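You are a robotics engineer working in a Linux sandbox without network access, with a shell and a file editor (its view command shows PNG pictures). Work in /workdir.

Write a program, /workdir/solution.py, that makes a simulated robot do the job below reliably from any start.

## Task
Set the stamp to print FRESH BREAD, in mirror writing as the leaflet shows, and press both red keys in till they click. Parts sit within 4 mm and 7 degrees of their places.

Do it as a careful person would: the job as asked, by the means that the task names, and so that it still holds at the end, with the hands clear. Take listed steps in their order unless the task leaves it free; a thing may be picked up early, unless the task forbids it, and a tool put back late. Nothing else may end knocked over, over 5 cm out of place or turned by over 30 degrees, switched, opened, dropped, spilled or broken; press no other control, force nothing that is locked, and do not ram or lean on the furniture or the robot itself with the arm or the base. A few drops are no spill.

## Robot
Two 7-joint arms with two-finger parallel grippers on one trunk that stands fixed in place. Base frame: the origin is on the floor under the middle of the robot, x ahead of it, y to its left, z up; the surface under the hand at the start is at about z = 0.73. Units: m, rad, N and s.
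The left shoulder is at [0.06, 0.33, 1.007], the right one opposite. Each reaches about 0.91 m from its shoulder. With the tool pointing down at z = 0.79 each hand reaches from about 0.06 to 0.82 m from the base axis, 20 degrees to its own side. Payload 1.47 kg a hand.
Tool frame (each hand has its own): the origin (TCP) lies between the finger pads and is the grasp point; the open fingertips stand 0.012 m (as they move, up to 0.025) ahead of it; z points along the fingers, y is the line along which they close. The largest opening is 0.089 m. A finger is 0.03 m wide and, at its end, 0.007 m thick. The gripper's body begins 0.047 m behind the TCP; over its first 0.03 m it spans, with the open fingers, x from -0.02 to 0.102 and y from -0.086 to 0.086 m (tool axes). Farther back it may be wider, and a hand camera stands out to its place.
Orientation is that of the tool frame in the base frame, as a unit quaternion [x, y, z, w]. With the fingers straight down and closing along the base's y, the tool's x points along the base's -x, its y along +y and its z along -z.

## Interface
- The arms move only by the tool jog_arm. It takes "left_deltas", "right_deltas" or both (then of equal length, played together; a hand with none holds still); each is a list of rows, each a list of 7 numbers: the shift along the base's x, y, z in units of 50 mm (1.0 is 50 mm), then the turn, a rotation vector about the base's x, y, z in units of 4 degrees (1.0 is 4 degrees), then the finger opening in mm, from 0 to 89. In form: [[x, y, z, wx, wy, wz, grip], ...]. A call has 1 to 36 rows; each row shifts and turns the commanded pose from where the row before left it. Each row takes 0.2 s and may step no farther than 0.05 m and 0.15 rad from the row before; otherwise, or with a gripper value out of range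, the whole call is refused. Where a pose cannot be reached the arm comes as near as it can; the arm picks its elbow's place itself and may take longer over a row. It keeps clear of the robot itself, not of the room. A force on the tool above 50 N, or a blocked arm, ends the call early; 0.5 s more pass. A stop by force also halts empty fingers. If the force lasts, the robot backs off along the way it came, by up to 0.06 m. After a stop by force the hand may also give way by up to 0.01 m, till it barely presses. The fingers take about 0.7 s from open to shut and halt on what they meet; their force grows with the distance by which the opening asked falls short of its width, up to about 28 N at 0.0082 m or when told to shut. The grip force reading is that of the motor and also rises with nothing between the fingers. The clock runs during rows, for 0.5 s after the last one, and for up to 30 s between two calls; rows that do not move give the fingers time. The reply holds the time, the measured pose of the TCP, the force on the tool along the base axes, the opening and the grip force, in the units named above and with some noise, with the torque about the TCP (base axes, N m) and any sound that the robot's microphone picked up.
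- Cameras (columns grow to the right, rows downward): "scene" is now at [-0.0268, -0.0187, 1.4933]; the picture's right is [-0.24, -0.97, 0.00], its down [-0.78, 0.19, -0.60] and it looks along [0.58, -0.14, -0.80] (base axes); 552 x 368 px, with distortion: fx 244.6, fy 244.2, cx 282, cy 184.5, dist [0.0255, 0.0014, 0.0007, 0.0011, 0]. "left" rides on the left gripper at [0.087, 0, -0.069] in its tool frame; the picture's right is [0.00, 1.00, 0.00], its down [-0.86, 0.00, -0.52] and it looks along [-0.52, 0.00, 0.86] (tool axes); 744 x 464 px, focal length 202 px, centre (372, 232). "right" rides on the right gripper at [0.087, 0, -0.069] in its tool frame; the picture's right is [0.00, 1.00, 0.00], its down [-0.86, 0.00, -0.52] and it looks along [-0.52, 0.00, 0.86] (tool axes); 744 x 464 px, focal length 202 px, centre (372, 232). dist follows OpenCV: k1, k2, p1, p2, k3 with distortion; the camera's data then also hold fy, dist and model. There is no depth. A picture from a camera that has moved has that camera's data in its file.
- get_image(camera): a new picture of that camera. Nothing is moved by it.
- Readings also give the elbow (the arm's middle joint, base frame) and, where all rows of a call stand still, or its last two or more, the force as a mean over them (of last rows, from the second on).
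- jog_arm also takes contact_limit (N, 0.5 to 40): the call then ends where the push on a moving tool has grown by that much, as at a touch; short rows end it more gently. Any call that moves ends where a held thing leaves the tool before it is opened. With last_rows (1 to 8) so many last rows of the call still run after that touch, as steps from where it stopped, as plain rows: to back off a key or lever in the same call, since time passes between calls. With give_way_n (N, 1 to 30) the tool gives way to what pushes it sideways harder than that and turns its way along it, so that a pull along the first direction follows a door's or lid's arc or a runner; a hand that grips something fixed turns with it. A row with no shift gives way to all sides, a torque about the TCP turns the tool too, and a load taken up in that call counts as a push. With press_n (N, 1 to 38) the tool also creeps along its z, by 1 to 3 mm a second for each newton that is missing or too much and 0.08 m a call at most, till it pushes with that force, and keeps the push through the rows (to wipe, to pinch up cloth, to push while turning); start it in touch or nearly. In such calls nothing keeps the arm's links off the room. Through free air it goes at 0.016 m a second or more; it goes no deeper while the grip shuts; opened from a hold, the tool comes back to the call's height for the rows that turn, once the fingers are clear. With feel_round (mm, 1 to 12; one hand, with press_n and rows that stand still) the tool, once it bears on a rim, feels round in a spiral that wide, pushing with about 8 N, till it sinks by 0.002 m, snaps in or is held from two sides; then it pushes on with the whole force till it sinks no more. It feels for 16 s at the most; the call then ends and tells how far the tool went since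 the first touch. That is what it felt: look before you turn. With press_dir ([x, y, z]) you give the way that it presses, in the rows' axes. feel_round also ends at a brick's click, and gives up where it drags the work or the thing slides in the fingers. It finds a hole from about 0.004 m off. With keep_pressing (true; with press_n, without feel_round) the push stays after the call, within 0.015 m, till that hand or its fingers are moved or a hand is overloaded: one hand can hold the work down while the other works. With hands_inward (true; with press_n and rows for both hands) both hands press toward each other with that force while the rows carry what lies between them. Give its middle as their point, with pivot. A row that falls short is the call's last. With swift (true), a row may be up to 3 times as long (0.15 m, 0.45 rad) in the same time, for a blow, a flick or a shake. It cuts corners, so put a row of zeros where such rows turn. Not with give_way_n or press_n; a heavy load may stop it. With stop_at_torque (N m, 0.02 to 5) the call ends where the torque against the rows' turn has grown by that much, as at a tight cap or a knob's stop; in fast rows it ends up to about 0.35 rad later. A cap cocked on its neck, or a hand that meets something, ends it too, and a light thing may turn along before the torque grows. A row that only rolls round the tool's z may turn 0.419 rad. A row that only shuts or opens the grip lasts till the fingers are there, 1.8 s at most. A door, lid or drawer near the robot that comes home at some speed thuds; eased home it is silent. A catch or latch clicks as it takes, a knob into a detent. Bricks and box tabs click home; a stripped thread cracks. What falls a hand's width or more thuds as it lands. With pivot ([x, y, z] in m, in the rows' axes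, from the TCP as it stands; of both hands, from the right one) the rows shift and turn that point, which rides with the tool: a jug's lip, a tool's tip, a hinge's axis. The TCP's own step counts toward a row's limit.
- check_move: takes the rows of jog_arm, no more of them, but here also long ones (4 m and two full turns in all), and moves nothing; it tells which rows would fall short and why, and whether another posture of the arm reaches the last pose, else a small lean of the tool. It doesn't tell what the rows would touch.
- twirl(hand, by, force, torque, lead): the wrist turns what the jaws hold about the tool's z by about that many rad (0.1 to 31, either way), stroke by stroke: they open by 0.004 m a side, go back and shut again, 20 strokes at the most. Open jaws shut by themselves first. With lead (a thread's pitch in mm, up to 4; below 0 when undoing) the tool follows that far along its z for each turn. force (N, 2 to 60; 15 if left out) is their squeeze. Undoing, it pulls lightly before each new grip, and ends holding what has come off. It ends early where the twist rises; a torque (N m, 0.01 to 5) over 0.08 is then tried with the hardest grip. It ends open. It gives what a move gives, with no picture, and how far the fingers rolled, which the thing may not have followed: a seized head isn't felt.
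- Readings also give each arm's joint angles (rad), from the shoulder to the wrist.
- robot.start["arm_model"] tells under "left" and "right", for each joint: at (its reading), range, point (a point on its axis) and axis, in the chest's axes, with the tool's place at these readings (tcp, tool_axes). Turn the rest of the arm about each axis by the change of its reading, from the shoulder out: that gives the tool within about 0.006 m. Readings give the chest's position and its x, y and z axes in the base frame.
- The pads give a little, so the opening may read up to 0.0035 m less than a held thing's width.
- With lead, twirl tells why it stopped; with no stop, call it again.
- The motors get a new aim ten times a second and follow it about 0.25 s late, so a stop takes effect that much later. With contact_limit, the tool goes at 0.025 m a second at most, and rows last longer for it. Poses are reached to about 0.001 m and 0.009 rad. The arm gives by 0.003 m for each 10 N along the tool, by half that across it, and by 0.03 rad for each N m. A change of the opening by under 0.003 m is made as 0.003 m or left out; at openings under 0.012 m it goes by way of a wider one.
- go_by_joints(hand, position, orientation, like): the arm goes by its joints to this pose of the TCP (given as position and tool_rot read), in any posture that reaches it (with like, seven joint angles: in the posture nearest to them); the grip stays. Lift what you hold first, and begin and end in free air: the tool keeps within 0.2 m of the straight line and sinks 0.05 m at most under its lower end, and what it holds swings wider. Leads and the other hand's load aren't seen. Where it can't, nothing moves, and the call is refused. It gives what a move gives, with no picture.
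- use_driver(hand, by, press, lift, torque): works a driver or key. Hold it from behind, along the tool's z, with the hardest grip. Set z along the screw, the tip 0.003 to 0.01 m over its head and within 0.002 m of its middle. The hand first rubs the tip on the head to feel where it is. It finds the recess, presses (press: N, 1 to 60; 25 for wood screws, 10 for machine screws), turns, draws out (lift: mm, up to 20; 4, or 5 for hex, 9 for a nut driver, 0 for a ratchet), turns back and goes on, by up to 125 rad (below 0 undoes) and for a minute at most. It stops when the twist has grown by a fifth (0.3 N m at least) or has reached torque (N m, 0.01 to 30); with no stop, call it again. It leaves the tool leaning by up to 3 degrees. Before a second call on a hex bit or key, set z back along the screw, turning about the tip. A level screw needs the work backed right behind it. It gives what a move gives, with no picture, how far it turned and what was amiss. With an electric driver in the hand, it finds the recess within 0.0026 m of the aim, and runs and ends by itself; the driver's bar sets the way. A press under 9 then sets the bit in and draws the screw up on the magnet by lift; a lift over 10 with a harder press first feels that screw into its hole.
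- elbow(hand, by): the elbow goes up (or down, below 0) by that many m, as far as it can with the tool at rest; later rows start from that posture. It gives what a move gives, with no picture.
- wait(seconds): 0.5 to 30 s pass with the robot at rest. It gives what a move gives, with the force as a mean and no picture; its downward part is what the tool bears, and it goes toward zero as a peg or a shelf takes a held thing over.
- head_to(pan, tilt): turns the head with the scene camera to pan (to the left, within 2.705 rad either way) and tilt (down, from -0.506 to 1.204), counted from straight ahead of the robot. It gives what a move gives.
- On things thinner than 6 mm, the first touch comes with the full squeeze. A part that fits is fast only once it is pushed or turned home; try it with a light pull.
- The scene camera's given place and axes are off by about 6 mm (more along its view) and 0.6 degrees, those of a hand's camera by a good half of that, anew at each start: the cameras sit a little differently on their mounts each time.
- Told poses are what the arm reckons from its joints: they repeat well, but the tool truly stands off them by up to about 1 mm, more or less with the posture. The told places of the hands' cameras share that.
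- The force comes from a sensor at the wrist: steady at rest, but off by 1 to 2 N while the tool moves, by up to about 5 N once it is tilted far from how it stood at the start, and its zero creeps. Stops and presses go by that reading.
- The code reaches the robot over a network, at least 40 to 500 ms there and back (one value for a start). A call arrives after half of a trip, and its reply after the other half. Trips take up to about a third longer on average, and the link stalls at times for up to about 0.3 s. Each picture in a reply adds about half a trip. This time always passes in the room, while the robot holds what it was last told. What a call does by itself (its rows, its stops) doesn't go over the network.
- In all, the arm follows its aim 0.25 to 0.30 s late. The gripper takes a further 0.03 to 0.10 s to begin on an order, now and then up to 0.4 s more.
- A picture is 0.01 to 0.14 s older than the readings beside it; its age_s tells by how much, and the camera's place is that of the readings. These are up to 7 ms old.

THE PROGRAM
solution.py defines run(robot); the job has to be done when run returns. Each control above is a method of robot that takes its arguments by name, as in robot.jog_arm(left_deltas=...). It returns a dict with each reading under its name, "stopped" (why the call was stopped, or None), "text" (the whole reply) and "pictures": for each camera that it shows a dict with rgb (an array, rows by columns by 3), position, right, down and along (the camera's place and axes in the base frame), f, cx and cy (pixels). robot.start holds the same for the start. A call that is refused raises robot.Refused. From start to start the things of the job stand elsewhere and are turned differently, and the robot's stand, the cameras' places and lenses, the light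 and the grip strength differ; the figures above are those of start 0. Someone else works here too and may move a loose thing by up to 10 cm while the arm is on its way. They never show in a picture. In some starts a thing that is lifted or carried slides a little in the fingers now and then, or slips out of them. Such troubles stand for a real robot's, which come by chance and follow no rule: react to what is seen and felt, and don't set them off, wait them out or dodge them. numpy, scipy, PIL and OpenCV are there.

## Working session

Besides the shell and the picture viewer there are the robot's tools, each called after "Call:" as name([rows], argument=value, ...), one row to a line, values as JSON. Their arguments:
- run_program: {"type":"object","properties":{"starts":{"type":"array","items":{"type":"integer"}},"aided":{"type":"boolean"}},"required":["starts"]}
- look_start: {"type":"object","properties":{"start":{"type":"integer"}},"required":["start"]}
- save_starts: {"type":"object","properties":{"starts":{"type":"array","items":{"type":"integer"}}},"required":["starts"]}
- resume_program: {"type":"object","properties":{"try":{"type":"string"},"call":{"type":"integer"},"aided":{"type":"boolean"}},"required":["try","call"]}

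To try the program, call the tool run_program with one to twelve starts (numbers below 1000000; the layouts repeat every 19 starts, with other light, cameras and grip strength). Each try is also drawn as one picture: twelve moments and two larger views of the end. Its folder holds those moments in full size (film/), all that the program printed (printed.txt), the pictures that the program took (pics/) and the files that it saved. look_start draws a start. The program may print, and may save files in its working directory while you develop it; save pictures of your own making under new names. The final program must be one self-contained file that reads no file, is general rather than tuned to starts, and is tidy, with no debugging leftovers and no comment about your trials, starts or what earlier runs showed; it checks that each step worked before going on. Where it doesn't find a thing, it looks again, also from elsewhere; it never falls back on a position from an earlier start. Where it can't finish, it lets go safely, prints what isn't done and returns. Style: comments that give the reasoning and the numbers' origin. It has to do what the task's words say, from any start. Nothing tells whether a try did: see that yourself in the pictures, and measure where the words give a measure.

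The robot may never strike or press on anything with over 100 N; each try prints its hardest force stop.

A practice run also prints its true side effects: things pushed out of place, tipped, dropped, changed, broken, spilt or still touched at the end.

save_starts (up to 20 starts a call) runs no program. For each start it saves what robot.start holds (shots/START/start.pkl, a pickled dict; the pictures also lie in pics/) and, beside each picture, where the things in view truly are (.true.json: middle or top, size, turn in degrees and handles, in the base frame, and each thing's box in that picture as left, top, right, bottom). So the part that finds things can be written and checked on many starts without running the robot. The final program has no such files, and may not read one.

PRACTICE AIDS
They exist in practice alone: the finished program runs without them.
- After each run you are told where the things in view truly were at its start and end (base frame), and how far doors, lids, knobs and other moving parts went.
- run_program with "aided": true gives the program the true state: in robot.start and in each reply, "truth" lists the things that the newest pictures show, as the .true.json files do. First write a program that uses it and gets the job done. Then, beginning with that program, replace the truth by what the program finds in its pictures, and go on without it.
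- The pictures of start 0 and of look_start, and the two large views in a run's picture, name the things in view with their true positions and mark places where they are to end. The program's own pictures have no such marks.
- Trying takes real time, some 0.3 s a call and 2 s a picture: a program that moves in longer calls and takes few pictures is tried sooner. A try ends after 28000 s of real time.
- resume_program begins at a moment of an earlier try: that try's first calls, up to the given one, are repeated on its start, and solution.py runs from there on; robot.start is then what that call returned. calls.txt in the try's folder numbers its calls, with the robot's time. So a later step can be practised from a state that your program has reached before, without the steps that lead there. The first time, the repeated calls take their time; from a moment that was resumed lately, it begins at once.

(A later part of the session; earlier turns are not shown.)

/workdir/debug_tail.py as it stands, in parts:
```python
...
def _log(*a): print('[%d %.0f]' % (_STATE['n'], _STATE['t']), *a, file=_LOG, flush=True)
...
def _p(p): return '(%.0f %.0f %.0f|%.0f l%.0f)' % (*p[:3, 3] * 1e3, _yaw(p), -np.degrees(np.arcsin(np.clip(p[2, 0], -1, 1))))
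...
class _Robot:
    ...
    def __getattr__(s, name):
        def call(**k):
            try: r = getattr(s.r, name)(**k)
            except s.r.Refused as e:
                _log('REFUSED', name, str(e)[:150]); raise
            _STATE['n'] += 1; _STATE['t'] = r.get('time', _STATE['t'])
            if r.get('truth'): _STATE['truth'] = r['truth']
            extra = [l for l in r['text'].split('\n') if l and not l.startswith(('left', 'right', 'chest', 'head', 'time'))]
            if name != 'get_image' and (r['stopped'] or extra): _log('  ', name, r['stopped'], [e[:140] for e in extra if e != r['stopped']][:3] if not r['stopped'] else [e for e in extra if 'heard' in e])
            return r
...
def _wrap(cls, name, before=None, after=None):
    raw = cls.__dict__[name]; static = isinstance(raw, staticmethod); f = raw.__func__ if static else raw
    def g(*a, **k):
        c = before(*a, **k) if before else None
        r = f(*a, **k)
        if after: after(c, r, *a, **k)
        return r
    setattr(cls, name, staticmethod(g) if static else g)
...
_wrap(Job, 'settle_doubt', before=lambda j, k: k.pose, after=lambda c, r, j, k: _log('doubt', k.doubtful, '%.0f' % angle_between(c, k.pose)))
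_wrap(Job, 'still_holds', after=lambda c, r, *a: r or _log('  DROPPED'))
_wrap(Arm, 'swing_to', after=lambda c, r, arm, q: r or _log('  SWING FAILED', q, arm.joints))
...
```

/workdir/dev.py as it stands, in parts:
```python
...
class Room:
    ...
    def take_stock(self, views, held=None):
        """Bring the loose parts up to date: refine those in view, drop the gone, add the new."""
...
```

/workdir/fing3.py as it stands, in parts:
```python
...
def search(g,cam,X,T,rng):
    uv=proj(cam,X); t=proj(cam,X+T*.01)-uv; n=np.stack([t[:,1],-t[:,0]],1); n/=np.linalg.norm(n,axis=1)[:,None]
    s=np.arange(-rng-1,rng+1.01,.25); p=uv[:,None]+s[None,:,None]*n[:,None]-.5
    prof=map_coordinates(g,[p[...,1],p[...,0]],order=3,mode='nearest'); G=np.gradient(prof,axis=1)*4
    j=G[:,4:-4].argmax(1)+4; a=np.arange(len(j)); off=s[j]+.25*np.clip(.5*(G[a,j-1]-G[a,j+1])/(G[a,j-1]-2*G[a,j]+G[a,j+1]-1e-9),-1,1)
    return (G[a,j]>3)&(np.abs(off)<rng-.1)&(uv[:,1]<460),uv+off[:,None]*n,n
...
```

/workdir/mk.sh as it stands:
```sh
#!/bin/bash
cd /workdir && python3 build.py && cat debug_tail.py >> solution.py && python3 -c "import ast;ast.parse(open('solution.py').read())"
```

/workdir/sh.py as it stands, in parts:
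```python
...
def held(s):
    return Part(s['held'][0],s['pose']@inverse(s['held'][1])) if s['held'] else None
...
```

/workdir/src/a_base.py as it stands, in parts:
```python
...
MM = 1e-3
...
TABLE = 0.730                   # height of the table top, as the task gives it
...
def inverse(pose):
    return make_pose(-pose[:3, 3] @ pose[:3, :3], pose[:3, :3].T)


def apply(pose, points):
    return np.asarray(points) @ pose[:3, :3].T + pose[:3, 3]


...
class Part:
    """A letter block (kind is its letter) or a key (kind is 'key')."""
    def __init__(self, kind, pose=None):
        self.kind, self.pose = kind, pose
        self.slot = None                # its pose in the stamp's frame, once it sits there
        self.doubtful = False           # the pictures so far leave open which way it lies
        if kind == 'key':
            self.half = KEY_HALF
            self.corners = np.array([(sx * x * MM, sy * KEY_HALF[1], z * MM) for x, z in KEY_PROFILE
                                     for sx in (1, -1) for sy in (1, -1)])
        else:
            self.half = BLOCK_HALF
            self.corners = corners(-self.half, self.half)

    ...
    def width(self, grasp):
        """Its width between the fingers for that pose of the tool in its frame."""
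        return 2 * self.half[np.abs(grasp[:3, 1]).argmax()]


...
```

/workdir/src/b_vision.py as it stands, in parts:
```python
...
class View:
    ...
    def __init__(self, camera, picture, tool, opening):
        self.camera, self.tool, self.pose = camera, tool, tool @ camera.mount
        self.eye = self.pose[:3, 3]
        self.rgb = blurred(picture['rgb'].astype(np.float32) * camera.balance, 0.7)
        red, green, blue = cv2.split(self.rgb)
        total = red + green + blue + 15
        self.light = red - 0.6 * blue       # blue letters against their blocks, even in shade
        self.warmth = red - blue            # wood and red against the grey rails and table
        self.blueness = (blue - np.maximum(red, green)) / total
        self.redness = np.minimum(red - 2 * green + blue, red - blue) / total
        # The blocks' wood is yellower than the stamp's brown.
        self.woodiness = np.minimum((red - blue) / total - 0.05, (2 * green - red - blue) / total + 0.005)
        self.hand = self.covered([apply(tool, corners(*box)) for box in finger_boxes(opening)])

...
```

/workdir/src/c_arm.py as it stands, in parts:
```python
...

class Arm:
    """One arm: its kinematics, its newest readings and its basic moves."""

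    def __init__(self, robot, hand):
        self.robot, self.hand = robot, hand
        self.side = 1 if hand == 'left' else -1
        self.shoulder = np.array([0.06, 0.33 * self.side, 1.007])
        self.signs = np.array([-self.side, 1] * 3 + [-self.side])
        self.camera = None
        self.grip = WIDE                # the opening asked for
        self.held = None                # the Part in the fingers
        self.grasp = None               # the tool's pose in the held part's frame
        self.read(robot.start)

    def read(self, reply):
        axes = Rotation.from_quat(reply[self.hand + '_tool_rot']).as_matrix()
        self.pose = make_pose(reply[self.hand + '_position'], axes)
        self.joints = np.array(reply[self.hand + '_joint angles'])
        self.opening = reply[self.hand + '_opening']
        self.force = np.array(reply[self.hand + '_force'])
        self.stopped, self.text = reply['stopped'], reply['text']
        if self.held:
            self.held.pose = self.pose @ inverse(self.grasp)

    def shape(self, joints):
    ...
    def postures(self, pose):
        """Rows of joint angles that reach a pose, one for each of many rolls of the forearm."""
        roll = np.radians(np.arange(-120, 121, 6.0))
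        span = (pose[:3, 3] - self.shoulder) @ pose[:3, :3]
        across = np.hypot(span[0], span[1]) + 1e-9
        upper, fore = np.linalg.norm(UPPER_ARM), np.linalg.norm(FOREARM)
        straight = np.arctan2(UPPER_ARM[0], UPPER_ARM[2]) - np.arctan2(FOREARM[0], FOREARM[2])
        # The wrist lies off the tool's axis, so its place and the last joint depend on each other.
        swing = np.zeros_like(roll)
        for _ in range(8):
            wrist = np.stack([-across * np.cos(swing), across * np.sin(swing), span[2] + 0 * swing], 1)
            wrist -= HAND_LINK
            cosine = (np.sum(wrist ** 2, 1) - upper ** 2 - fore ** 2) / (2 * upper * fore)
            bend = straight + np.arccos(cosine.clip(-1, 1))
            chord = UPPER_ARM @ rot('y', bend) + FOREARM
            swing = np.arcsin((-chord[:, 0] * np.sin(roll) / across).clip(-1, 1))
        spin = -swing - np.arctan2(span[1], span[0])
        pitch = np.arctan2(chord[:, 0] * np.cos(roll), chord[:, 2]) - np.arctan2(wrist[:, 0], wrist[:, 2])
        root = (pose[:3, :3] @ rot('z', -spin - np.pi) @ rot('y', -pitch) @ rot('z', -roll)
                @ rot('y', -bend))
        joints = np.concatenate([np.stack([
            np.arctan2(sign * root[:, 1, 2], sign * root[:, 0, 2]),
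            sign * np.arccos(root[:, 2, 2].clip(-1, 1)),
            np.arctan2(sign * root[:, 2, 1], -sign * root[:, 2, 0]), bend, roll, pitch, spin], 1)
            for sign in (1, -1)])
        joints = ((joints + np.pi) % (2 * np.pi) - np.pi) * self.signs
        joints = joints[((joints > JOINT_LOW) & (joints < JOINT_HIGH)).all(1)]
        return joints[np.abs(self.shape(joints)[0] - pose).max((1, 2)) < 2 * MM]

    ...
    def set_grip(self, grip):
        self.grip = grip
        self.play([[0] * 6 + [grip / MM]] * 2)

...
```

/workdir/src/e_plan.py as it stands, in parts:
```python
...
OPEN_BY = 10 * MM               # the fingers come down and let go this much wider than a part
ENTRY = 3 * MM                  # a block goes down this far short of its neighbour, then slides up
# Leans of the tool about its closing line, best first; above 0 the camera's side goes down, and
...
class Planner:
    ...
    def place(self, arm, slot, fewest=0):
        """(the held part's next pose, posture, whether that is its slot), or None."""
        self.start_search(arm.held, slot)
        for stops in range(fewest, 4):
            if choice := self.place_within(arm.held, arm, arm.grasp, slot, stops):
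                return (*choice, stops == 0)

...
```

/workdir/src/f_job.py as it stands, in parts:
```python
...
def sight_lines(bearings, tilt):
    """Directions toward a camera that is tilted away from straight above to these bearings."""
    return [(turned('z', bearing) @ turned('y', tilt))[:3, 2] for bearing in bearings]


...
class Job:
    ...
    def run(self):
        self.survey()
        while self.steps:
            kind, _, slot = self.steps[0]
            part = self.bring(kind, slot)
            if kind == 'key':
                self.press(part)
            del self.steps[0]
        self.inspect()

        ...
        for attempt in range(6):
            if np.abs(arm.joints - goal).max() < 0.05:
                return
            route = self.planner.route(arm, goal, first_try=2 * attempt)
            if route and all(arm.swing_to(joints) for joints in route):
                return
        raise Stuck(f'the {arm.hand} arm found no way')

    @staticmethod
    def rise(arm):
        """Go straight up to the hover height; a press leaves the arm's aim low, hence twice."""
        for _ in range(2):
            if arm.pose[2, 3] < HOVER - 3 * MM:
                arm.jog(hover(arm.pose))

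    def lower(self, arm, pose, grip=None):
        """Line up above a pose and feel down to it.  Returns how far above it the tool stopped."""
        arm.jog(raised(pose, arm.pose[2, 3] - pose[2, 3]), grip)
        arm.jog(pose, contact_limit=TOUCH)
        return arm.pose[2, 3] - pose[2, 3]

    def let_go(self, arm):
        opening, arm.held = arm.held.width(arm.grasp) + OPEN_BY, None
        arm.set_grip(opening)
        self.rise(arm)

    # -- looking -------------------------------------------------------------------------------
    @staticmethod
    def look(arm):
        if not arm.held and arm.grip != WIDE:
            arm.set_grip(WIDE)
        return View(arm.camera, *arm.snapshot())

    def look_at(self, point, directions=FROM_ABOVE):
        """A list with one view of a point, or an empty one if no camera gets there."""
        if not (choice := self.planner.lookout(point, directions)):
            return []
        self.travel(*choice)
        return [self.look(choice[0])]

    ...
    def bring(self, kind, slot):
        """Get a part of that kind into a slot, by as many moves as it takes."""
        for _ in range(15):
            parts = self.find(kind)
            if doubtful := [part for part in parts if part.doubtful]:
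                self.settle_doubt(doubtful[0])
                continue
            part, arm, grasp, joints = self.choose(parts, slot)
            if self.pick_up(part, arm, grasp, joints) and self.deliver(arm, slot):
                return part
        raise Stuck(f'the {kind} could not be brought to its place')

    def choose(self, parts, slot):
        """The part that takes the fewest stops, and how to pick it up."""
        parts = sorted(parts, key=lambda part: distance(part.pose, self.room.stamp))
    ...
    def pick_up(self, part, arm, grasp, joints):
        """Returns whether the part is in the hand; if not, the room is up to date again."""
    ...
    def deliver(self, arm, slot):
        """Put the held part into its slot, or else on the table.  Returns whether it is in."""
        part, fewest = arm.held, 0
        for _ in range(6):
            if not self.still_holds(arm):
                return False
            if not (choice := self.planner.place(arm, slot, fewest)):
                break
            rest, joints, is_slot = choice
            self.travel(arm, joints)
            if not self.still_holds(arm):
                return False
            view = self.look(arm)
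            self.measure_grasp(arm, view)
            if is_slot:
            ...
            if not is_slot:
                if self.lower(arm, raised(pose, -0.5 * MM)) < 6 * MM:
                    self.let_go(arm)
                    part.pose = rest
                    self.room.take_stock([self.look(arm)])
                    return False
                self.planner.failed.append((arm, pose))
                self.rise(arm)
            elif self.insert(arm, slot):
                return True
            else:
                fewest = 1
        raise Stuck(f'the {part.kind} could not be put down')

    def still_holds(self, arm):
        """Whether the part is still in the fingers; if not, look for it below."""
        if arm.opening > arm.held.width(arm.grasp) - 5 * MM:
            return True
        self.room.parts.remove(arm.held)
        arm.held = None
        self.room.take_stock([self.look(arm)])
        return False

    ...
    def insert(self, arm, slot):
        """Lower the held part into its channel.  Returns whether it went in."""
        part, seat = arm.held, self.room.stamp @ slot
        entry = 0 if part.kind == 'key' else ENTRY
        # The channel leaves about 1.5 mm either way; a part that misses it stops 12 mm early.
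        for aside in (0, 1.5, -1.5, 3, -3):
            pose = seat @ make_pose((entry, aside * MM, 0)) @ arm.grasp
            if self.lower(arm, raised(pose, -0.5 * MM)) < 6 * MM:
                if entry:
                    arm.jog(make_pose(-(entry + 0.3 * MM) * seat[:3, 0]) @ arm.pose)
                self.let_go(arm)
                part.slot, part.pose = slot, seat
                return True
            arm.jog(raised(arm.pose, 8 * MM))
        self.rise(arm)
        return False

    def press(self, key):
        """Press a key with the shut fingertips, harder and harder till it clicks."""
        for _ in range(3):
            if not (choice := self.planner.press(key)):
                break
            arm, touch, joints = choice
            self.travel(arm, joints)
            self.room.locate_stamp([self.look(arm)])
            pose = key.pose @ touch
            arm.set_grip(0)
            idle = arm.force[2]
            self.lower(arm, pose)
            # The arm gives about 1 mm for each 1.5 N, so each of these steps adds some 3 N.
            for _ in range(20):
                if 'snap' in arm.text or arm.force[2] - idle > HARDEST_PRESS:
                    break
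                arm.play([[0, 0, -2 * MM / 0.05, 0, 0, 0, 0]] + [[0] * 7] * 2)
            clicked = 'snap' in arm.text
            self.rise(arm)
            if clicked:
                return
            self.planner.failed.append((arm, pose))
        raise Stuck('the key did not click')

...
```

```bash
cd /workdir && python3 - <<'EOF'
s=open('src/b_vision.py').read()
s=s.replace("(2 * green - red - blue) / total + 0.005)","(2 * green - red - blue) / total + 0.025)")
open('src/b_vision.py','w').write(s)

s=open('src/c_arm.py').read()
s=s.replace('''class Arm:
''','''class Dropped(Exception):
    """The held part has left the fingers."""


class Arm:
''')
s=s.replace('''        self.read(robot.start)
''','''        self.clicks = 0                 # how many were heard during this arm's calls
        self.read(robot.start)
''')
s=s.replace('''        self.stopped, self.text = reply['stopped'], reply['text']
        if self.held:
            self.held.pose = self.pose @ inverse(self.grasp)
''','''        self.clicks += 'snap' in reply['text']
        if self.held:
            self.held.pose = self.pose @ inverse(self.grasp)
            if 'left the tool' in reply['text'] or self.opening < self.held.width(self.grasp) - 5 * MM:
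                raise Dropped
''')
open('src/c_arm.py','w').write(s)

s=open('src/e_plan.py').read()
s=s.replace("ENTRY = 3 * MM ","ENTRY = 5 * MM ")
open('src/e_plan.py','w').write(s)

s=open('src/f_job.py').read()
s=s.replace('''            part = self.bring(kind, slot)
            if kind == 'key':
                self.press(part)
''','''            part = self.bring(kind, slot)
            if kind == 'key' and not part.locked:
                self.press(part)
''')
s=s.replace('''            if self.pick_up(part, arm, grasp, joints) and self.deliver(arm, slot):
                return part
''','''            try:
                if self.pick_up(part, arm, grasp, joints) and self.deliver(arm, slot):
                    return part
            except Dropped:
                self.recover(arm)
''')
old=s[s.index("    def still_holds("):s.index("    @staticmethod\n    def measure_grasp")]
s=s.replace(old,'''    def recover(self, arm):
        """Find out where a part has fallen."""
        part, arm.held = arm.held, None
        self.room.parts.remove(part)
        arm.set_grip(part.width(arm.grasp) + OPEN_BY)
        self.rise(arm)
        self.room.take_stock([self.look(arm)])
        for bearing in (0, 90, 180, 270):
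            self.look_at(part.pose[:3, 3] * (1, 1, 0) + (0, 0, TABLE + 0.03), sight_lines(bearing + np.array([0, 30, -30]), 35))

''')
s=s.replace('''            if not self.still_holds(arm):
                return False
''','')
s=s.replace('''            elif self.insert(arm, slot):
                return True
            else:
                fewest = 1
''','''            elif self.insert(arm, slot):
                return True
            else:
                misses += 1
''')
s=s.replace("part, fewest = arm.held, 0","part, misses = arm.held, 0").replace("self.planner.place(arm, slot, fewest)","self.planner.place(arm, slot, fewest=misses > 1)").replace("        for _ in range(6):\n            if not (choice := self.planner.place","        for _ in range(8):\n            if not (choice := self.planner.place")
s=s.replace("for aside in (0, 1.5, -1.5, 3, -3):","clicks = arm.clicks\n        for aside in (0, 1.5, -1.5):")
s=s.replace("                part.slot, part.pose = slot, seat\n","                part.slot, part.pose, part.locked = slot, seat, arm.clicks > clicks\n")
s=s.replace("            idle = arm.force[2]\n","            idle, clicks = arm.force[2], arm.clicks\n")
s=s.replace("if 'snap' in arm.text or arm.force","if arm.clicks > clicks or arm.force")
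s=s.replace('''            clicked = 'snap' in arm.text
            self.rise(arm)
            if clicked:
                return
''','''            self.rise(arm)
            if arm.clicks > clicks:
                key.locked = True
                return
''')
open('src/f_job.py','w').write(s)
s=open('src/a_base.py').read()
s=s.replace("        self.doubtful = False  ","        self.locked = False             # a key that has clicked\n        self.doubtful = False  ")
open('src/a_base.py','w').write(s)
s=open('debug_tail.py').read()
s=s.replace("""_wrap(Job, 'still_holds', after=lambda c, r, *a: r or _log('  DROPPED'))""","""_wrap(Job, 'recover', before=lambda j, arm: _log('  DROPPED', arm.held.kind, _p(arm.held.pose), 'in stamp frame', apply(inverse(j.room.stamp), arm.held.pose[:3, 3]) * 1e3) or Part(arm.held.kind, arm.held.pose), after=lambda c, r, j, arm: _log('  LANDED', _near(c)))
def _near(part):
    T = [t for t in _STATE['truth'] or [] if ('key' if part.kind == 'key' else 'letter %s ' % part.kind.lower()) in t['name']]
    return T and {k: v for k, v in min(T, key=lambda t: np.linalg.norm(np.array(t['centre'])[:2] - part.pose[:2, 3])).items() if k in ('centre', 'yaw', 'tilt', 'foot_top_z')}""")
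s=s.replace("_log('  ', name, r['stopped'],","_log('  ', name, 'touch' if 'as much as was asked' in str(r['stopped']) else r['stopped'],")
open('debug_tail.py','w').write(s)
EOF
./mk.sh; cat > ev.sh <<'EOF'
#!/bin/bash
# unusual events of the given runs
for d in "$@"; do echo "== $d $(tail -1 $d/log.txt)"; grep -h "lower [0-9][0-9]\|lower [4-9]\|NOT\|STOCK\|DROP\|LANDED\|REFUS\|SWING\|doubt\|survey\|stamp False\|Error\|stopped" $d/log.txt | cut -c1-${W:-170}; done
EOF
chmod +x ev.sh
```

```text
(no output)
```

Call:
run_program(starts=[4,5,6,7,8,9], aided=true)

```text
start 4: the program ran to its end; ended at 588 s after 346 calls; force stops 0; side effects: none; picture: runs/014_start4/film.png
truly, at the start (base frame, m): word stamp middle [0.623, 0.025, 0.749], turned -24.0 degrees; letter h block middle [0.756, 0.199, 0.744], turned 172.0 degrees; letter s block middle [0.734, 0.368, 0.744], turned -3.0 degrees; letter e block middle [0.798, -0.137, 0.744], turned 178.0 degrees; letter r block middle [0.702, 0.27, 0.744], turned -62.0 degrees; letter f block middle [0.664, 0.381, 0.744], turned 97.0 degrees; letter d block middle [0.656, -0.11, 0.744], turned -44.0 degrees; letter a block middle [0.732, -0.134, 0.744], turned 42.0 degrees; letter e block middle [0.555, 0.193, 0.744], turned -121.0 degrees; letter r block middle [0.436, 0.217, 0.744], turned 95.0 degrees; letter b block middle [0.594, -0.262, 0.744], turned 155.0 degrees; red lock key middle [0.817, -0.25, 0.738], turned 59.0 degrees; red lock key middle [0.677, 0.215, 0.738], turned -141.0 degrees; letter n block middle [0.605, -0.152, 0.744], turned -1.0 degrees; brass bearing middle [0.595, -0.445, 0.742], turned -85.0 degrees; blue bearing middle [0.67, -0.445, 0.747], turned -94.0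 degrees
truly, at the end (base frame, m): word stamp middle [0.62, 0.026, 0.749], turned -24.0 degrees; letter h block middle [0.578, 0.072, 0.77], turned -24.0 degrees; letter s block middle [0.601, 0.063, 0.77], turned -24.0 degrees; letter e block middle [0.601, 0.005, 0.77], turned -24.0 degrees; letter r block middle [0.644, 0.043, 0.77], turned -24.0 degrees; letter f block middle [0.666, 0.033, 0.77], turned -24.0 degrees; letter d block middle [0.557, 0.024, 0.77], turned -24.0 degrees; letter a block middle [0.579, 0.014, 0.77], turned -24.0 degrees; letter e block middle [0.622, 0.052, 0.77], turned -24.0 degrees; letter r block middle [0.624, -0.004, 0.77], turned -24.0 degrees; letter b block middle [0.645, -0.014, 0.77], turned -24.0 degrees; red lock key middle [0.665, -0.023, 0.768], turned -24.0 degrees; red lock key middle [0.686, 0.025, 0.768], turned -24.0 degrees; letter p block middle [0.605, 0.334, 0.744], turned -84.0 degrees; brass bearing middle [0.595, -0.445, 0.742], turned -85.0 degrees; brass bearing middle [0.595, -0.51, 0.742], turned -95.0 degrees

start 5: the program ran to its end; ended at 645 s after 318 calls; force stops 0; side effects: none; picture: runs/014_start5/film.png
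truly, at the start (base frame, m): word stamp middle [0.573, -0.001, 0.749], turned -38.0 degrees; letter h block middle [0.758, 0.007, 0.744], turned -115.0 degrees; letter s block middle [0.646, 0.352, 0.744], turned -141.0 degrees; letter e block middle [0.689, -0.192, 0.744], turned 121.0 degrees; letter r block middle [0.813, -0.001, 0.744], turned 25.0 degrees; letter f block middle [0.641, 0.173, 0.744], turned 87.0 degrees; letter d block middle [0.533, 0.139, 0.744], turned -134.0 degrees; letter a block middle [0.518, -0.14, 0.744], turned -15.0 degrees; letter e block middle [0.726, 0.162, 0.744], turned -153.0 degrees; letter r block middle [0.743, 0.24, 0.744], turned 53.0 degrees; letter b block middle [0.729, -0.344, 0.744], turned 154.0 degrees; red lock key middle [0.76, -0.181, 0.738], turned -72.0 degrees; red lock key middle [0.742, -0.128, 0.738], turned 62.0 degrees; letter n block middle [0.605, -0.202, 0.744], turned -1.0 degrees; letter p block middle [0.605, 0.284, 0.744], turned -84.0 degrees
truly, at the end (base frame, m): word stamp middle [0.57, 0.0, 0.749], turned -38.0 degrees; letter h block middle [0.541, 0.055, 0.77], turned -38.0 degrees; letter s block middle [0.56, 0.041, 0.77], turned -38.0 degrees; letter e block middle [0.579, 0.026, 0.77], turned -38.0 degrees; letter r block middle [0.566, -0.03, 0.77], turned -38.0 degrees; letter f block middle [0.617, -0.004, 0.77], turned -38.0 degrees; letter d block middle [0.509, 0.014, 0.77], turned -38.0 degrees; letter a block middle [0.529, 0.0, 0.77], turned -38.0 degrees; letter e block middle [0.547, -0.015, 0.77], turned -38.0 degrees; letter r block middle [0.598, 0.012, 0.77], turned -38.0 degrees; letter b block middle [0.585, -0.044, 0.77], turned -38.0 degrees; red lock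 key middle [0.602, -0.057, 0.768], turned -38.0 degrees; red lock key middle [0.634, -0.016, 0.768], turned -38.0 degrees; letter p block middle [0.605, 0.284, 0.744], turned -84.0 degrees; letter n block middle [0.605, -0.202, 0.744], turned -1.0 degrees; brass bearing middle [0.595, -0.495, 0.742], turned -85.0 degrees

start 6: the program ran to its end; ended at 537 s after 292 calls; force stops 0; side effects: none; picture: runs/014_start6/film.png
truly, at the start (base frame, m): word stamp middle [0.591, -0.085, 0.749], turned -17.0 degrees; letter h block middle [0.544, -0.296, 0.744], turned -106.0 degrees; letter s block middle [0.537, 0.268, 0.744], turned 77.0 degrees; letter e block middle [0.618, -0.195, 0.744], turned -109.0 degrees; letter r block middle [0.393, 0.07, 0.744], turned -147.0 degrees; letter f block middle [0.754, -0.073, 0.744], turned 14.0 degrees; letter d block middle [0.733, -0.342, 0.744], turned 74.0 degrees; letter a block middle [0.833, -0.188, 0.744], turned 4.0 degrees; letter e block middle [0.637, 0.102, 0.744], turned -153.0 degrees; letter r block middle [0.68, 0.22, 0.744], turned -53.0 degrees; letter b block middle [0.773, -0.006, 0.744], turned -160.0 degrees; red lock key middle [0.683, -0.196, 0.738], turned -173.0 degrees; red lock key middle [0.491, 0.062, 0.738], turned -141.0 degrees; letter p block middle [0.605, 0.184, 0.744], turned -84.0 degrees; letter n block middle [0.605, -0.302, 0.744], turned -1.0 degrees
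truly, at the end (base frame, m): word stamp middle [0.589, -0.085, 0.749], turned -17.0 degrees; letter h block middle [0.542, -0.044, 0.77], turned -17.0 degrees; letter s block middle [0.565, -0.051, 0.77], turned -16.0 degrees; letter e block middle [0.588, -0.058, 0.77], turned -16.0 degrees; letter r block middle [0.611, -0.065, 0.77], turned -16.0 degrees; letter f block middle [0.634, -0.072, 0.77], turned -16.0 degrees; letter d block middle [0.527, -0.094, 0.77], turned -16.0 degrees; letter a block middle [0.55, -0.101, 0.77], turned -16.0 degrees; letter e block middle [0.573, -0.108, 0.77], turned -16.0 degrees; letter r block middle [0.596, -0.115, 0.77], turned -16.0 degrees; letter b block middle [0.619, -0.121, 0.77], turned -16.0 degrees; red lock key middle [0.64, -0.127, 0.768], turned -16.0 degrees; red lock key middle [0.655, -0.077, 0.768], turned -16.0 degrees; letter n block middle [0.605, -0.302, 0.744], turned -1.0 degrees; letter p block middle [0.605, 0.184, 0.744], turned -84.0 degrees

start 7: the program ran to its end; ended at 549 s after 336 calls; force stops 0; side effects: none; picture: runs/014_start7/film.png
truly, at the start (base frame, m): word stamp middle [0.612, -0.029, 0.749], turned -95.0 degrees; letter h block middle [0.741, -0.146, 0.744], turned -132.0 degrees; letter s block middle [0.631, 0.163, 0.744], turned 78.0 degrees; letter e block middle [0.72, -0.269, 0.744], turned 83.0 degrees; letter r block middle [0.512, -0.123, 0.744], turned 43.0 degrees; letter f block middle [0.484, 0.098, 0.744], turned -176.0 degrees; letter d block middle [0.488, -0.033, 0.744], turned 144.0 degrees; letter a block middle [0.775, -0.064, 0.744], turned 33.0 degrees; letter e block middle [0.72, -0.021, 0.744], turned 92.0 degrees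; letter r block middle [0.522, 0.157, 0.744], turned 61.0 degrees; letter b block middle [0.604, -0.157, 0.744], turned -158.0 degrees; red lock key middle [0.758, 0.181, 0.738], turned 124.0 degrees; red lock key middle [0.714, 0.076, 0.738], turned 39.0 degrees; letter p block middle [0.555, 0.284, 0.744], turned -84.0 degrees; letter n block middle [0.555, -0.202, 0.744], turned -1.0 degrees
truly, at the end (base frame, m): word stamp middle [0.613, -0.028, 0.749], turned -95.0 degrees; letter h block middle [0.643, 0.026, 0.77], turned 85.0 degrees; letter s block middle [0.641, 0.003, 0.77], turned -95.0 degrees; letter e block middle [0.588, -0.017, 0.77], turned -95.0 degrees; letter r block middle [0.638, -0.045, 0.77], turned -95.0 degrees; letter f block middle [0.636, -0.069, 0.77], turned -95.0 degrees; letter d block middle [0.592, 0.031, 0.77], turned -95.0 degrees; letter a block middle [0.589, 0.007, 0.77], turned -95.0 degrees; letter e block middle [0.639, -0.021, 0.77], turned -95.0 degrees; letter r block middle [0.586, -0.041, 0.77], turned -95.0 degrees; letter b block middle [0.584, -0.065, 0.77], turned -95.0 degrees; red lock key middle [0.582, -0.086, 0.768], turned -95.0 degrees; red lock key middle [0.634, -0.09, 0.768], turned -94.0 degrees; letter p block middle [0.555, 0.284, 0.744], turned -84.0 degrees; letter n block middle [0.555, -0.202, 0.744], turned -1.0 degrees; brass bearing middle [0.545, -0.495, 0.742], turned -85.0 degrees

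start 8: the program ran to its end; ended at 541 s after 341 calls; force stops 0; side effects: none; picture: runs/014_start8/film.png
truly, at the start (base frame, m): word stamp middle [0.494, 0.071, 0.749], turned 123.0 degrees; letter h block middle [0.661, -0.18, 0.744], turned 144.0 degrees; letter s block middle [0.79, 0.006, 0.744], turned 156.0 degrees; letter e block middle [0.616, -0.111, 0.744], turned -11.0 degrees; letter r block middle [0.75, 0.271, 0.744], turned 140.0 degrees; letter f block middle [0.636, -0.026, 0.744], turned 27.0 degrees; letter d block middle [0.696, -0.304, 0.744], turned -143.0 degrees; letter a block middle [0.805, -0.167, 0.744], turned -141.0 degrees; letter e block middle [0.547, -0.25, 0.744], turned -84.0 degrees; letter r block middle [0.731, 0.075, 0.744], turned 148.0 degrees; letter b block middle [0.753, -0.084, 0.744], turned 141.0 degrees; red lock key middle [0.551, -0.09, 0.738], turned 123.0 degrees; red lock key middle [0.71, 0.151, 0.738], turned 129.0 degrees; letter n block middle [0.605, -0.252, 0.744], turned -1.0 degrees; letter p block middle [0.605, 0.234, 0.744], turned -84.0 degrees
truly, at the end (base frame, m): word stamp middle [0.497, 0.07, 0.749], turned 124.0 degrees; letter h block middle [0.507, 0.008, 0.77], turned -56.0 degrees; letter s block middle [0.493, 0.029, 0.77], turned 124.0 degrees; letter e block middle [0.48, 0.049, 0.77], turned 124.0 degrees; letter r block middle [0.467, 0.068, 0.77], turned 124.0 degrees; letter f block middle [0.453, 0.088, 0.77], turned 124.0 degrees; letter d block middle [0.55, 0.037, 0.77], turned 124.0 degrees; letter a block middle [0.537, 0.057, 0.77], turned 124.0 degrees; letter e block middle [0.523, 0.077, 0.77], turned 124.0 degrees; letter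 r block middle [0.51, 0.097, 0.77], turned 124.0 degrees; letter b block middle [0.496, 0.117, 0.77], turned 124.0 degrees; red lock key middle [0.441, 0.106, 0.768], turned 125.0 degrees; red lock key middle [0.485, 0.135, 0.768], turned 123.0 degrees; letter n block middle [0.605, -0.252, 0.744], turned -1.0 degrees; letter p block middle [0.605, 0.234, 0.744], turned -84.0 degrees; brass bearing middle [0.595, -0.545, 0.742], turned -85.0 degrees

start 9: the program ran to its end; ended at 602 s after 312 calls; force stops 0; side effects: none; picture: runs/014_start9/film.png
truly, at the start (base frame, m): word stamp middle [0.61, 0.062, 0.749], turned 91.0 degrees; letter h block middle [0.41, -0.137, 0.744], turned 0.0 degrees; letter s block middle [0.584, 0.253, 0.744], turned 6.0 degrees; letter e block middle [0.433, 0.032, 0.744], turned 128.0 degrees; letter r block middle [0.488, -0.06, 0.744], turned -69.0 degrees; letter f block middle [0.629, 0.37, 0.744], turned -127.0 degrees; letter d block middle [0.709, -0.163, 0.744], turned 82.0 degrees; letter a block middle [0.648, -0.126, 0.744], turned -167.0 degrees; letter e block middle [0.529, 0.216, 0.744], turned -47.0 degrees; letter r block middle [0.684, 0.193, 0.744], turned 108.0 degrees; letter b block middle [0.46, -0.217, 0.744], turned 17.0 degrees; red lock key middle [0.648, -0.206, 0.738], turned -19.0 degrees; red lock key middle [0.751, 0.058, 0.738], turned -6.0 degrees; letter n block middle [0.555, -0.152, 0.744], turned -1.0 degrees; letter p block middle [0.555, 0.334, 0.744], turned -84.0 degrees; brass bearing middle [0.545, -0.445, 0.742], turned -85.0 degrees
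truly, at the end (base frame, m): word stamp middle [0.61, 0.059, 0.749], turned 91.0 degrees; letter h block middle [0.584, 0.003, 0.77], turned 91.0 degrees; letter s block middle [0.584, 0.027, 0.77], turned 91.0 degrees; letter e block middle [0.635, 0.051, 0.77], turned 91.0 degrees; letter r block middle [0.635, 0.075, 0.77], turned 91.0 degrees; letter f block middle [0.583, 0.099, 0.77], turned 91.0 degrees; letter d block middle [0.636, 0.003, 0.77], turned 91.0 degrees; letter a block middle [0.636, 0.027, 0.77], turned 91.0 degrees; letter e block middle [0.584, 0.051, 0.77], turned 91.0 degrees; letter r block middle [0.584, 0.075, 0.77], turned 91.0 degrees; letter b block middle [0.635, 0.099, 0.77], turned 91.0 degrees; red lock key middle [0.583, 0.12, 0.768], turned 91.0 degrees; red lock key middle [0.635, 0.12, 0.768], turned 91.0 degrees; letter p block middle [0.555, 0.334, 0.744], turned -84.0 degrees; brass bearing middle [0.545, -0.445, 0.742], turned -85.0 degrees; brass bearing middle [0.545, -0.51, 0.742], turned -95.0 degrees
```

```bash
cd /workdir; ./ev.sh runs/014_*
```

```text
== runs/014_start4 [346 588] end cpu 10 real 219
[24 38] survey ABDEEFHNPRRSkk? (622 24 730|-24 l-0) [np.True_, np.True_]
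[94 167]   STOCK gone ['F(663 382 743|98 l-0)'] new ['F(587 379 743|93 l-0)']
[94 167]   NOT PICKED 88.9
[114 200] doubt False 2
[125 221]    go_by_joints stopped (left hand): the held thing left the tool; the commanded pose is now the measured one []
[125 221]   DROPPED key (529 143 838|-166 l-90) in stamp frame [-132.9   71.9  108. ]
[128 224]   STOCK gone [] new ['key(617 159 738|179 l-90)']
[137 239]   LANDED {'centre': [0.616, 0.159, 0.738], 'yaw': -171.0, 'tilt': 90, 'foot_top_z': [0.73, 0.746]}
[141 244] doubt False 0
== runs/014_start5 [318 645] end cpu 9 real 223
[21 44] survey ABDEEFHNPRRSkk?k? (571 -2 730|-38 l-0) [np.True_, np.True_]
[32 68]   lower 8.0 [-0.4 -0.1] F [ 0.5 -0.1 -0.8]
[35 72]   lower 11.1 [0.5 0.7] F [-0.1 -0.5  0. ]
[116 239] doubt False 2
[119 247] doubt True 0
[207 424]   STOCK gone ['E(725 162 743|-154 l-0)'] new ['E(658 135 743|-163 l-0)']
[207 424]   NOT PICKED 88.8
[258 523]   STOCK gone [] new ['key(718 -625 744|0 l-0)']
[272 550] doubt True 0
== runs/014_start6 [292 537] end cpu 9 real 197
[22 38] survey ABDEEFHNPRRSkk? (590 -85 730|-17 l-0) [np.True_, np.True_]
[83 152]   STOCK gone [] new ['key(905 -349 744|-139 l-0)']
[99 180] doubt False 0
[101 182] doubt True 0
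== runs/014_start7 [332 549] end cpu 9 real 207
[22 36] survey ABDEEFHNPRRSkk (612 -30 730|-95 l-0) [np.True_, np.True_]
[34 64]   lower 8.4 [-0.  -0.7] F [0.  0.2 0.1]
[37 67]   lower 9.7 [-0.4  0.7] F [-0.2  0.1 -0.5]
[40 70]   lower 9.7 [-0.2 -0.1] F [0.4 0.1 0.3]
[42 72]   NOT INSERTED
[118 194]   STOCK gone [] new ['key(950 191 738|165 l-90)']
[135 226] doubt True 0
[207 345] REFUSED go_by_joints it found no way there; nothing moved
[207 345]   SWING FAILED [ 0.6  0.8 -0.   1.  -0.1  1.3 -0.1] [ 0.4  0.8 -0.   1.1  0.   0.9  2.1]
[208 346] REFUSED go_by_joints it found no way there; nothing moved
[208 346]   SWING FAILED [ 0.6  0.7 -0.1  1.  -0.2  1.4 -0.2] [ 0.5  0.6 -0.   1.1 -0.   1.   1.5]
[209 348] REFUSED go_by_joints it found no way there; nothing moved
[209 348]   SWING FAILED [ 0.5  0.4 -0.1  1.  -0.2  1.2 -0.2] [ 0.4  0.3 -0.1  1.1 -0.1  1.   1.2]
[210 350] REFUSED go_by_joints it found no way there; nothing moved
[210 350]   SWING FAILED [ 0.7  0.4 -0.1  1.  -0.5  1.4 -0.5] [ 0.5  0.1 -0.   1.  -0.5  1.1  0.7]
== runs/014_start8 [341 541] end cpu 9 real 202
[23 36] survey ABDEEFHNPRRSkk (495 71 730|123 l-0) [np.True_, np.True_]
[41 68]   STOCK gone [] new ['key(880 -249 742|24 l-0)']
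[83 139]   STOCK gone ['R(731 76 743|148 l-0)'] new ['R(825 53 743|155 l-0)']
[83 139]   NOT PICKED 88.4
[120 197] doubt True 0
[173 278]    go_by_joints stopped (right hand): the held thing left the tool; the commanded pose is now the measured one ['heard: thud']
[173 278]   DROPPED D (657 -137 828|176 l-0) in stamp frame [-260.5  -18.7   98.5]
[176 282]   STOCK gone [] new ['D(669 -163 743|180 l-0)']
[185 295]   LANDED {'centre': [0.669, -0.162, 0.744], 'yaw': -177.0, 'tilt': 0, 'foot_top_z': [0.73, 0.757]}
[210 336]   lower 7.0 [ 0.3 -0.2] F [ 0.  -0.1  0. ]
[213 339]   lower 6.5 [0.4 0.5] F [ 0.7  0.4 -0.4]
[216 342]   lower 6.0 [0.2 0.8] F [ 0.1 -0.2  0.3]
[260 418]    jog_arm stopped in row 4 (right hand): the held thing left the tool; the commanded pose is now the measured one []
[260 418]   DROPPED B (752 -83 813|142 l-0) in stamp frame [-269.1 -125.9   83. ]
[264 422]   STOCK gone [] new ['B(751 -90 743|141 l-0)']
[271 434]   LANDED {'centre': [0.751, -0.09, 0.744], 'yaw': 141.0, 'tilt': 0, 'foot_top_z': [0.73, 0.757]}
== runs/014_start9 [312 601] end cpu 9 real 211
[23 44] survey ABDEEFHNPRRSk?k? (611 62 730|91 l-0) [np.True_, np.True_]
[63 128]   STOCK gone ['E(530 216 743|-47 l-0)'] new ['E(490 174 743|-45 l-0)']
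[63 128]   NOT PICKED 88.8
[112 223] doubt False 178
[120 240] doubt False 180
[240 468]   lower 8.7 [0.  0.3] F [ 0.5 -0.7 -0.4]
```

View /workdir/runs/014_start7/film.png

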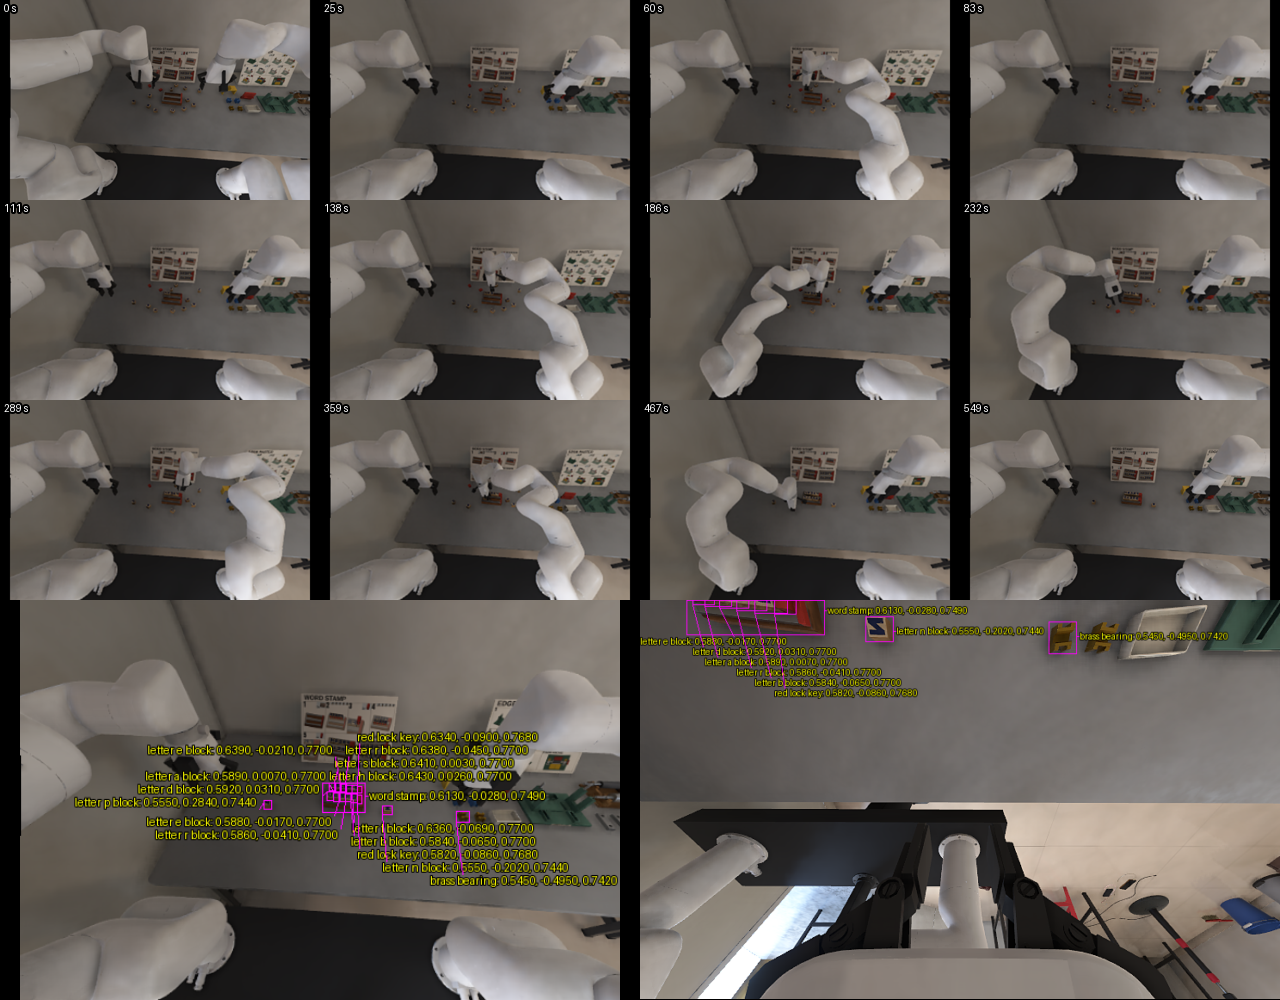

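```bash
cd /workdir && sed -n 2,20p runs/014_start7/log.txt | cut -c1-150; echo; grep -A22 "^\[18[5-9]" runs/014_start8/log.txt | sed -n 1,30p | cut -c1-150; echo; grep -B6 -A12 "^\[207 345\] REF" runs/014_start7/log.txt | cut -c1-150;  grep -B4 -A5 "lower 8" runs/014_start[59]/log.txt | cut -c22-170
```

```text
[22 36] pick H right (742 -146 743|48 l-0) (746 -141 769|-132 l0)
[27 52]   lower 0.7 [-0.  -0.4] F [0.2 0.4 0.3]
[29 54]   picked 30.1
[32 60]   grasp [0.  0.3 0. ] true-est [-1.   0.   0.6] yaw -180 tilt 1 (642 19 855|85 l0)
[32 60]   stamp True [0.5 0.8 0.1]
[34 64]    jog_arm touch []
[34 64]   lower 8.4 [-0.  -0.7] F [0.  0.2 0.1]
[37 67]    jog_arm touch []
[37 67]   lower 9.7 [-0.4  0.7] F [-0.2  0.1 -0.5]
[40 70]    jog_arm touch []
[40 70]   lower 9.7 [-0.2 -0.1] F [0.4 0.1 0.3]
[42 72]   NOT INSERTED
[43 72]   grasp [0.  0.4 0. ] true-est [-0.6 -1.1 -0.1] yaw -180 tilt 1 (641 13 856|85 l0)
[43 72]   stamp True [-0.1 -0.5 -0. ]
[45 76]    jog_arm touch []
[45 76]   lower 0.5 [-0.3  0. ] F [-0.1  0.1  0.5]
[48 80]   inserted
[48 80] pick S left (631 163 743|77 l-0) (633 168 769|-103 l0)
[55 91]   lower -0.5 [0.7 0. ] F [ 0.  -0.1  0.2]

[185 295]   LANDED {'centre': [0.669, -0.162, 0.744], 'yaw': -177.0, 'tilt': 0, 'foot_top_z': [0.73, 0.757]}
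[185 295] pick D right (669 -163 743|180 l-0) (663 -163 769|-0 l0)
[189 303]   lower -0.3 [ 0.5 -0.1] F [ 0.   0.1 -0.2]
[191 306]   picked 30.0
[193 308]   grasp [-0.   1.2  0. ] true-est [-0.7 -0.3  0.7] yaw -0 tilt 0 (546 42 855|-56 l-0)
[193 308]   stamp True [ 0.7  1.3 -0.1]
[195 312]   lower 0.9 [ 0.4 -1.1] F [0.8 0.3 0.4]
[198 315]   inserted
[198 315] pick A right (806 -169 743|-140 l-0) (795 -178 771|-140 l10)
[203 324]   lower 0.2 [-0.1  0.1] F [ 0.   0.4 -0.1]
[205 326]   picked 30.0
[208 333]   grasp [-0.  -0.9  0. ] true-est [ 0.3  0.5 -1.7] yaw -0 tilt 3 (527 69 856|124 l10)
[208 333]   stamp True [-0.2 -0.2 -0.2]
[210 336]    jog_arm touch []
[210 336]   lower 7.0 [ 0.3 -0.2] F [ 0.  -0.1  0. ]
[213 339]    jog_arm touch []
[213 339]   lower 6.5 [0.4 0.5] F [ 0.7  0.4 -0.4]
[216 342]    jog_arm touch []
[216 342]   lower 6.0 [0.2 0.8] F [ 0.1 -0.2  0.3]
[219 345]   inserted
[219 345] pick E right (546 -251 743|-84 l-0) (547 -257 769|96 l0)
[224 355]   lower -0.0 [ 0.2 -0.2] F [ 0.4 -0.3 -0.3]
[226 358]   picked 30.0
[228 362]   grasp [0.  1.2 0. ] true-est [-0.9  0.2  1.3] yaw 1 tilt 1 (518 82 855|-56 l0)
[228 362]   stamp True [ 0.5 -1.6  0.6]

[195 324]    jog_arm touch []
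[195 324]   lower 0.4 [0.  0.1] F [-0.1  0.1  0.1]
[198 328]   inserted
[198 328] pick A right (777 -65 743|33 l-0) (774 -67 772|-147 l20)
[204 341]   lower -0.4 [-0.2  0.2] F [-0.1 -0.3  0.1]
[206 343]   picked 30.1
[207 345] REFUSED go_by_joints it found no way there; nothing moved
[207 345]   SWING FAILED [ 0.6  0.8 -0.   1.  -0.1  1.3 -0.1] [ 0.4  0.8 -0.   1.1  0.   0.9  2.1]
[208 346] REFUSED go_by_joints it found no way there; nothing moved
[208 346]   SWING FAILED [ 0.6  0.7 -0.1  1.  -0.2  1.4 -0.2] [ 0.5  0.6 -0.   1.1 -0.   1.   1.5]
[209 348] REFUSED go_by_joints it found no way there; nothing moved
[209 348]   SWING FAILED [ 0.5  0.4 -0.1  1.  -0.2  1.2 -0.2] [ 0.4  0.3 -0.1  1.1 -0.1  1.   1.2]
[210 350] REFUSED go_by_joints it found no way there; nothing moved
[210 350]   SWING FAILED [ 0.7  0.4 -0.1  1.  -0.5  1.4 -0.5] [ 0.5  0.1 -0.   1.  -0.5  1.1  0.7]
[214 354]   grasp [-0.  -1.1  0. ] true-est [-1.5 -0.6 -1.7] yaw 0 tilt 0 (591 8 855|85 l20)
[214 354]   stamp True [ 1.2  0.2 -0. ]
[216 359]    jog_arm touch []
[216 359]   lower 2.3 [-0.2  0.3] F [ 0.1 -0.4  0.6]
[219 362]   inserted
xt-[28 61]   picked 30.0
xt-[30 63]   grasp [-0.   0.8  0. ] true-est [-0.2  0.   0.2] yaw 1 tilt 1 (554 45 855|142 l-20)
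xt-[30 63]   stamp True [1.4 2.2 0.9]
xt-[32 68]    jog_arm touch []
xt:[32 68]   lower 8.0 [-0.4 -0.1] F [ 0.5 -0.1 -0.8]
xt-[35 72]    jog_arm touch []
xt-[35 72]   lower 11.1 [0.5 0.7] F [-0.1 -0.5  0. ]
xt-[38 76]   lower 0.4 [0.3 0.4] F [0.3 0.9 0.7]
xt-[41 80]   inserted
xt-[41 80] pick S left (646 352 743|-142 l-0) (642 349 769|38 l0)

xt-[235 458]   picked 30.1
xt-[238 463]   grasp [-0.  -0.1  0. ] true-est [ 0.2  0.9 -0.5] yaw 0 tilt 0 (636 101 855|90 l-10)
xt-[238 463]   stamp True [ 0.  -0.4  0.4]
xt-[240 468]    jog_arm touch []
xt:[240 468]   lower 8.7 [0.  0.3] F [ 0.5 -0.7 -0.4]
xt-[243 473]    jog_arm touch []
xt-[243 473]   lower 1.1 [-0.5 -0.4] F [ 1.1 -0.4  0.7]
xt-[246 477]   inserted
xt-[246 477] pick key left (753 57 738|-6 l-90) (749 57 760|174 l10)
xt-[254 495]   lower 0.3 [ 0.3 -0.4] F [0.1 0.5 0. ]
```

```bash
cd /workdir && cat > gr.py <<'EOF'
import re,sys,numpy as np
A=[]
for d in sys.argv[1:]:
    kind=None
    for l in open(d+'/log.txt'):
        m=re.search(r'\] pick (\S+) (\S+) .* \(.*\|\S+ l(\S+)\)',l)
        if m: kind,lean=m.group(1),m.group(3)
        m=re.search(r'grasp (UNSEEN|\[.*?\]) true-est \[(.*?)\] yaw (\S+) tilt (\S+)',l)
        if m:
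            e=np.array(m.group(2).split(),float); tilt=float(m.group(4)); z=np.nan if m.group(1)=='UNSEEN' else float(m.group(1)[1:-1].split()[1])
            A.append((*e,z))
            if np.abs(e).max()>2.6 or 2<tilt<87 or abs(z)>2.6: print(d[5:],kind,lean,l.strip()[:120])
A=np.array(A); print(len(A),np.nanmean(A,0).round(2),np.nanstd(A,0).round(2))
EOF
python3 gr.py runs/013_* runs/014_*
```

```text
013_start2 key -60 [129 238]   grasp UNSEEN true-est [-0.3 -0.4 -2.9] yaw 0 tilt 0 (500 -118 856|90 l30)
014_start5 R -60 [232 473]   grasp [0. 4. 0.] true-est [1.8 0.2 2.6] yaw 1 tilt 0 (483 -110 855|-30 l-60)
014_start8 A 10 [208 333]   grasp [-0.  -0.9  0. ] true-est [ 0.3  0.5 -1.7] yaw -0 tilt 3 (527 69 856|124 l10)
014_start8 key 30 [314 500]   grasp UNSEEN true-est [-1.1 -0.9 -0. ] yaw -0 tilt 4 (476 240 855|0 l-60)
139 [-0.44  0.09  0.2   0.5 ] [0.89 0.54 0.84 1.08]
```

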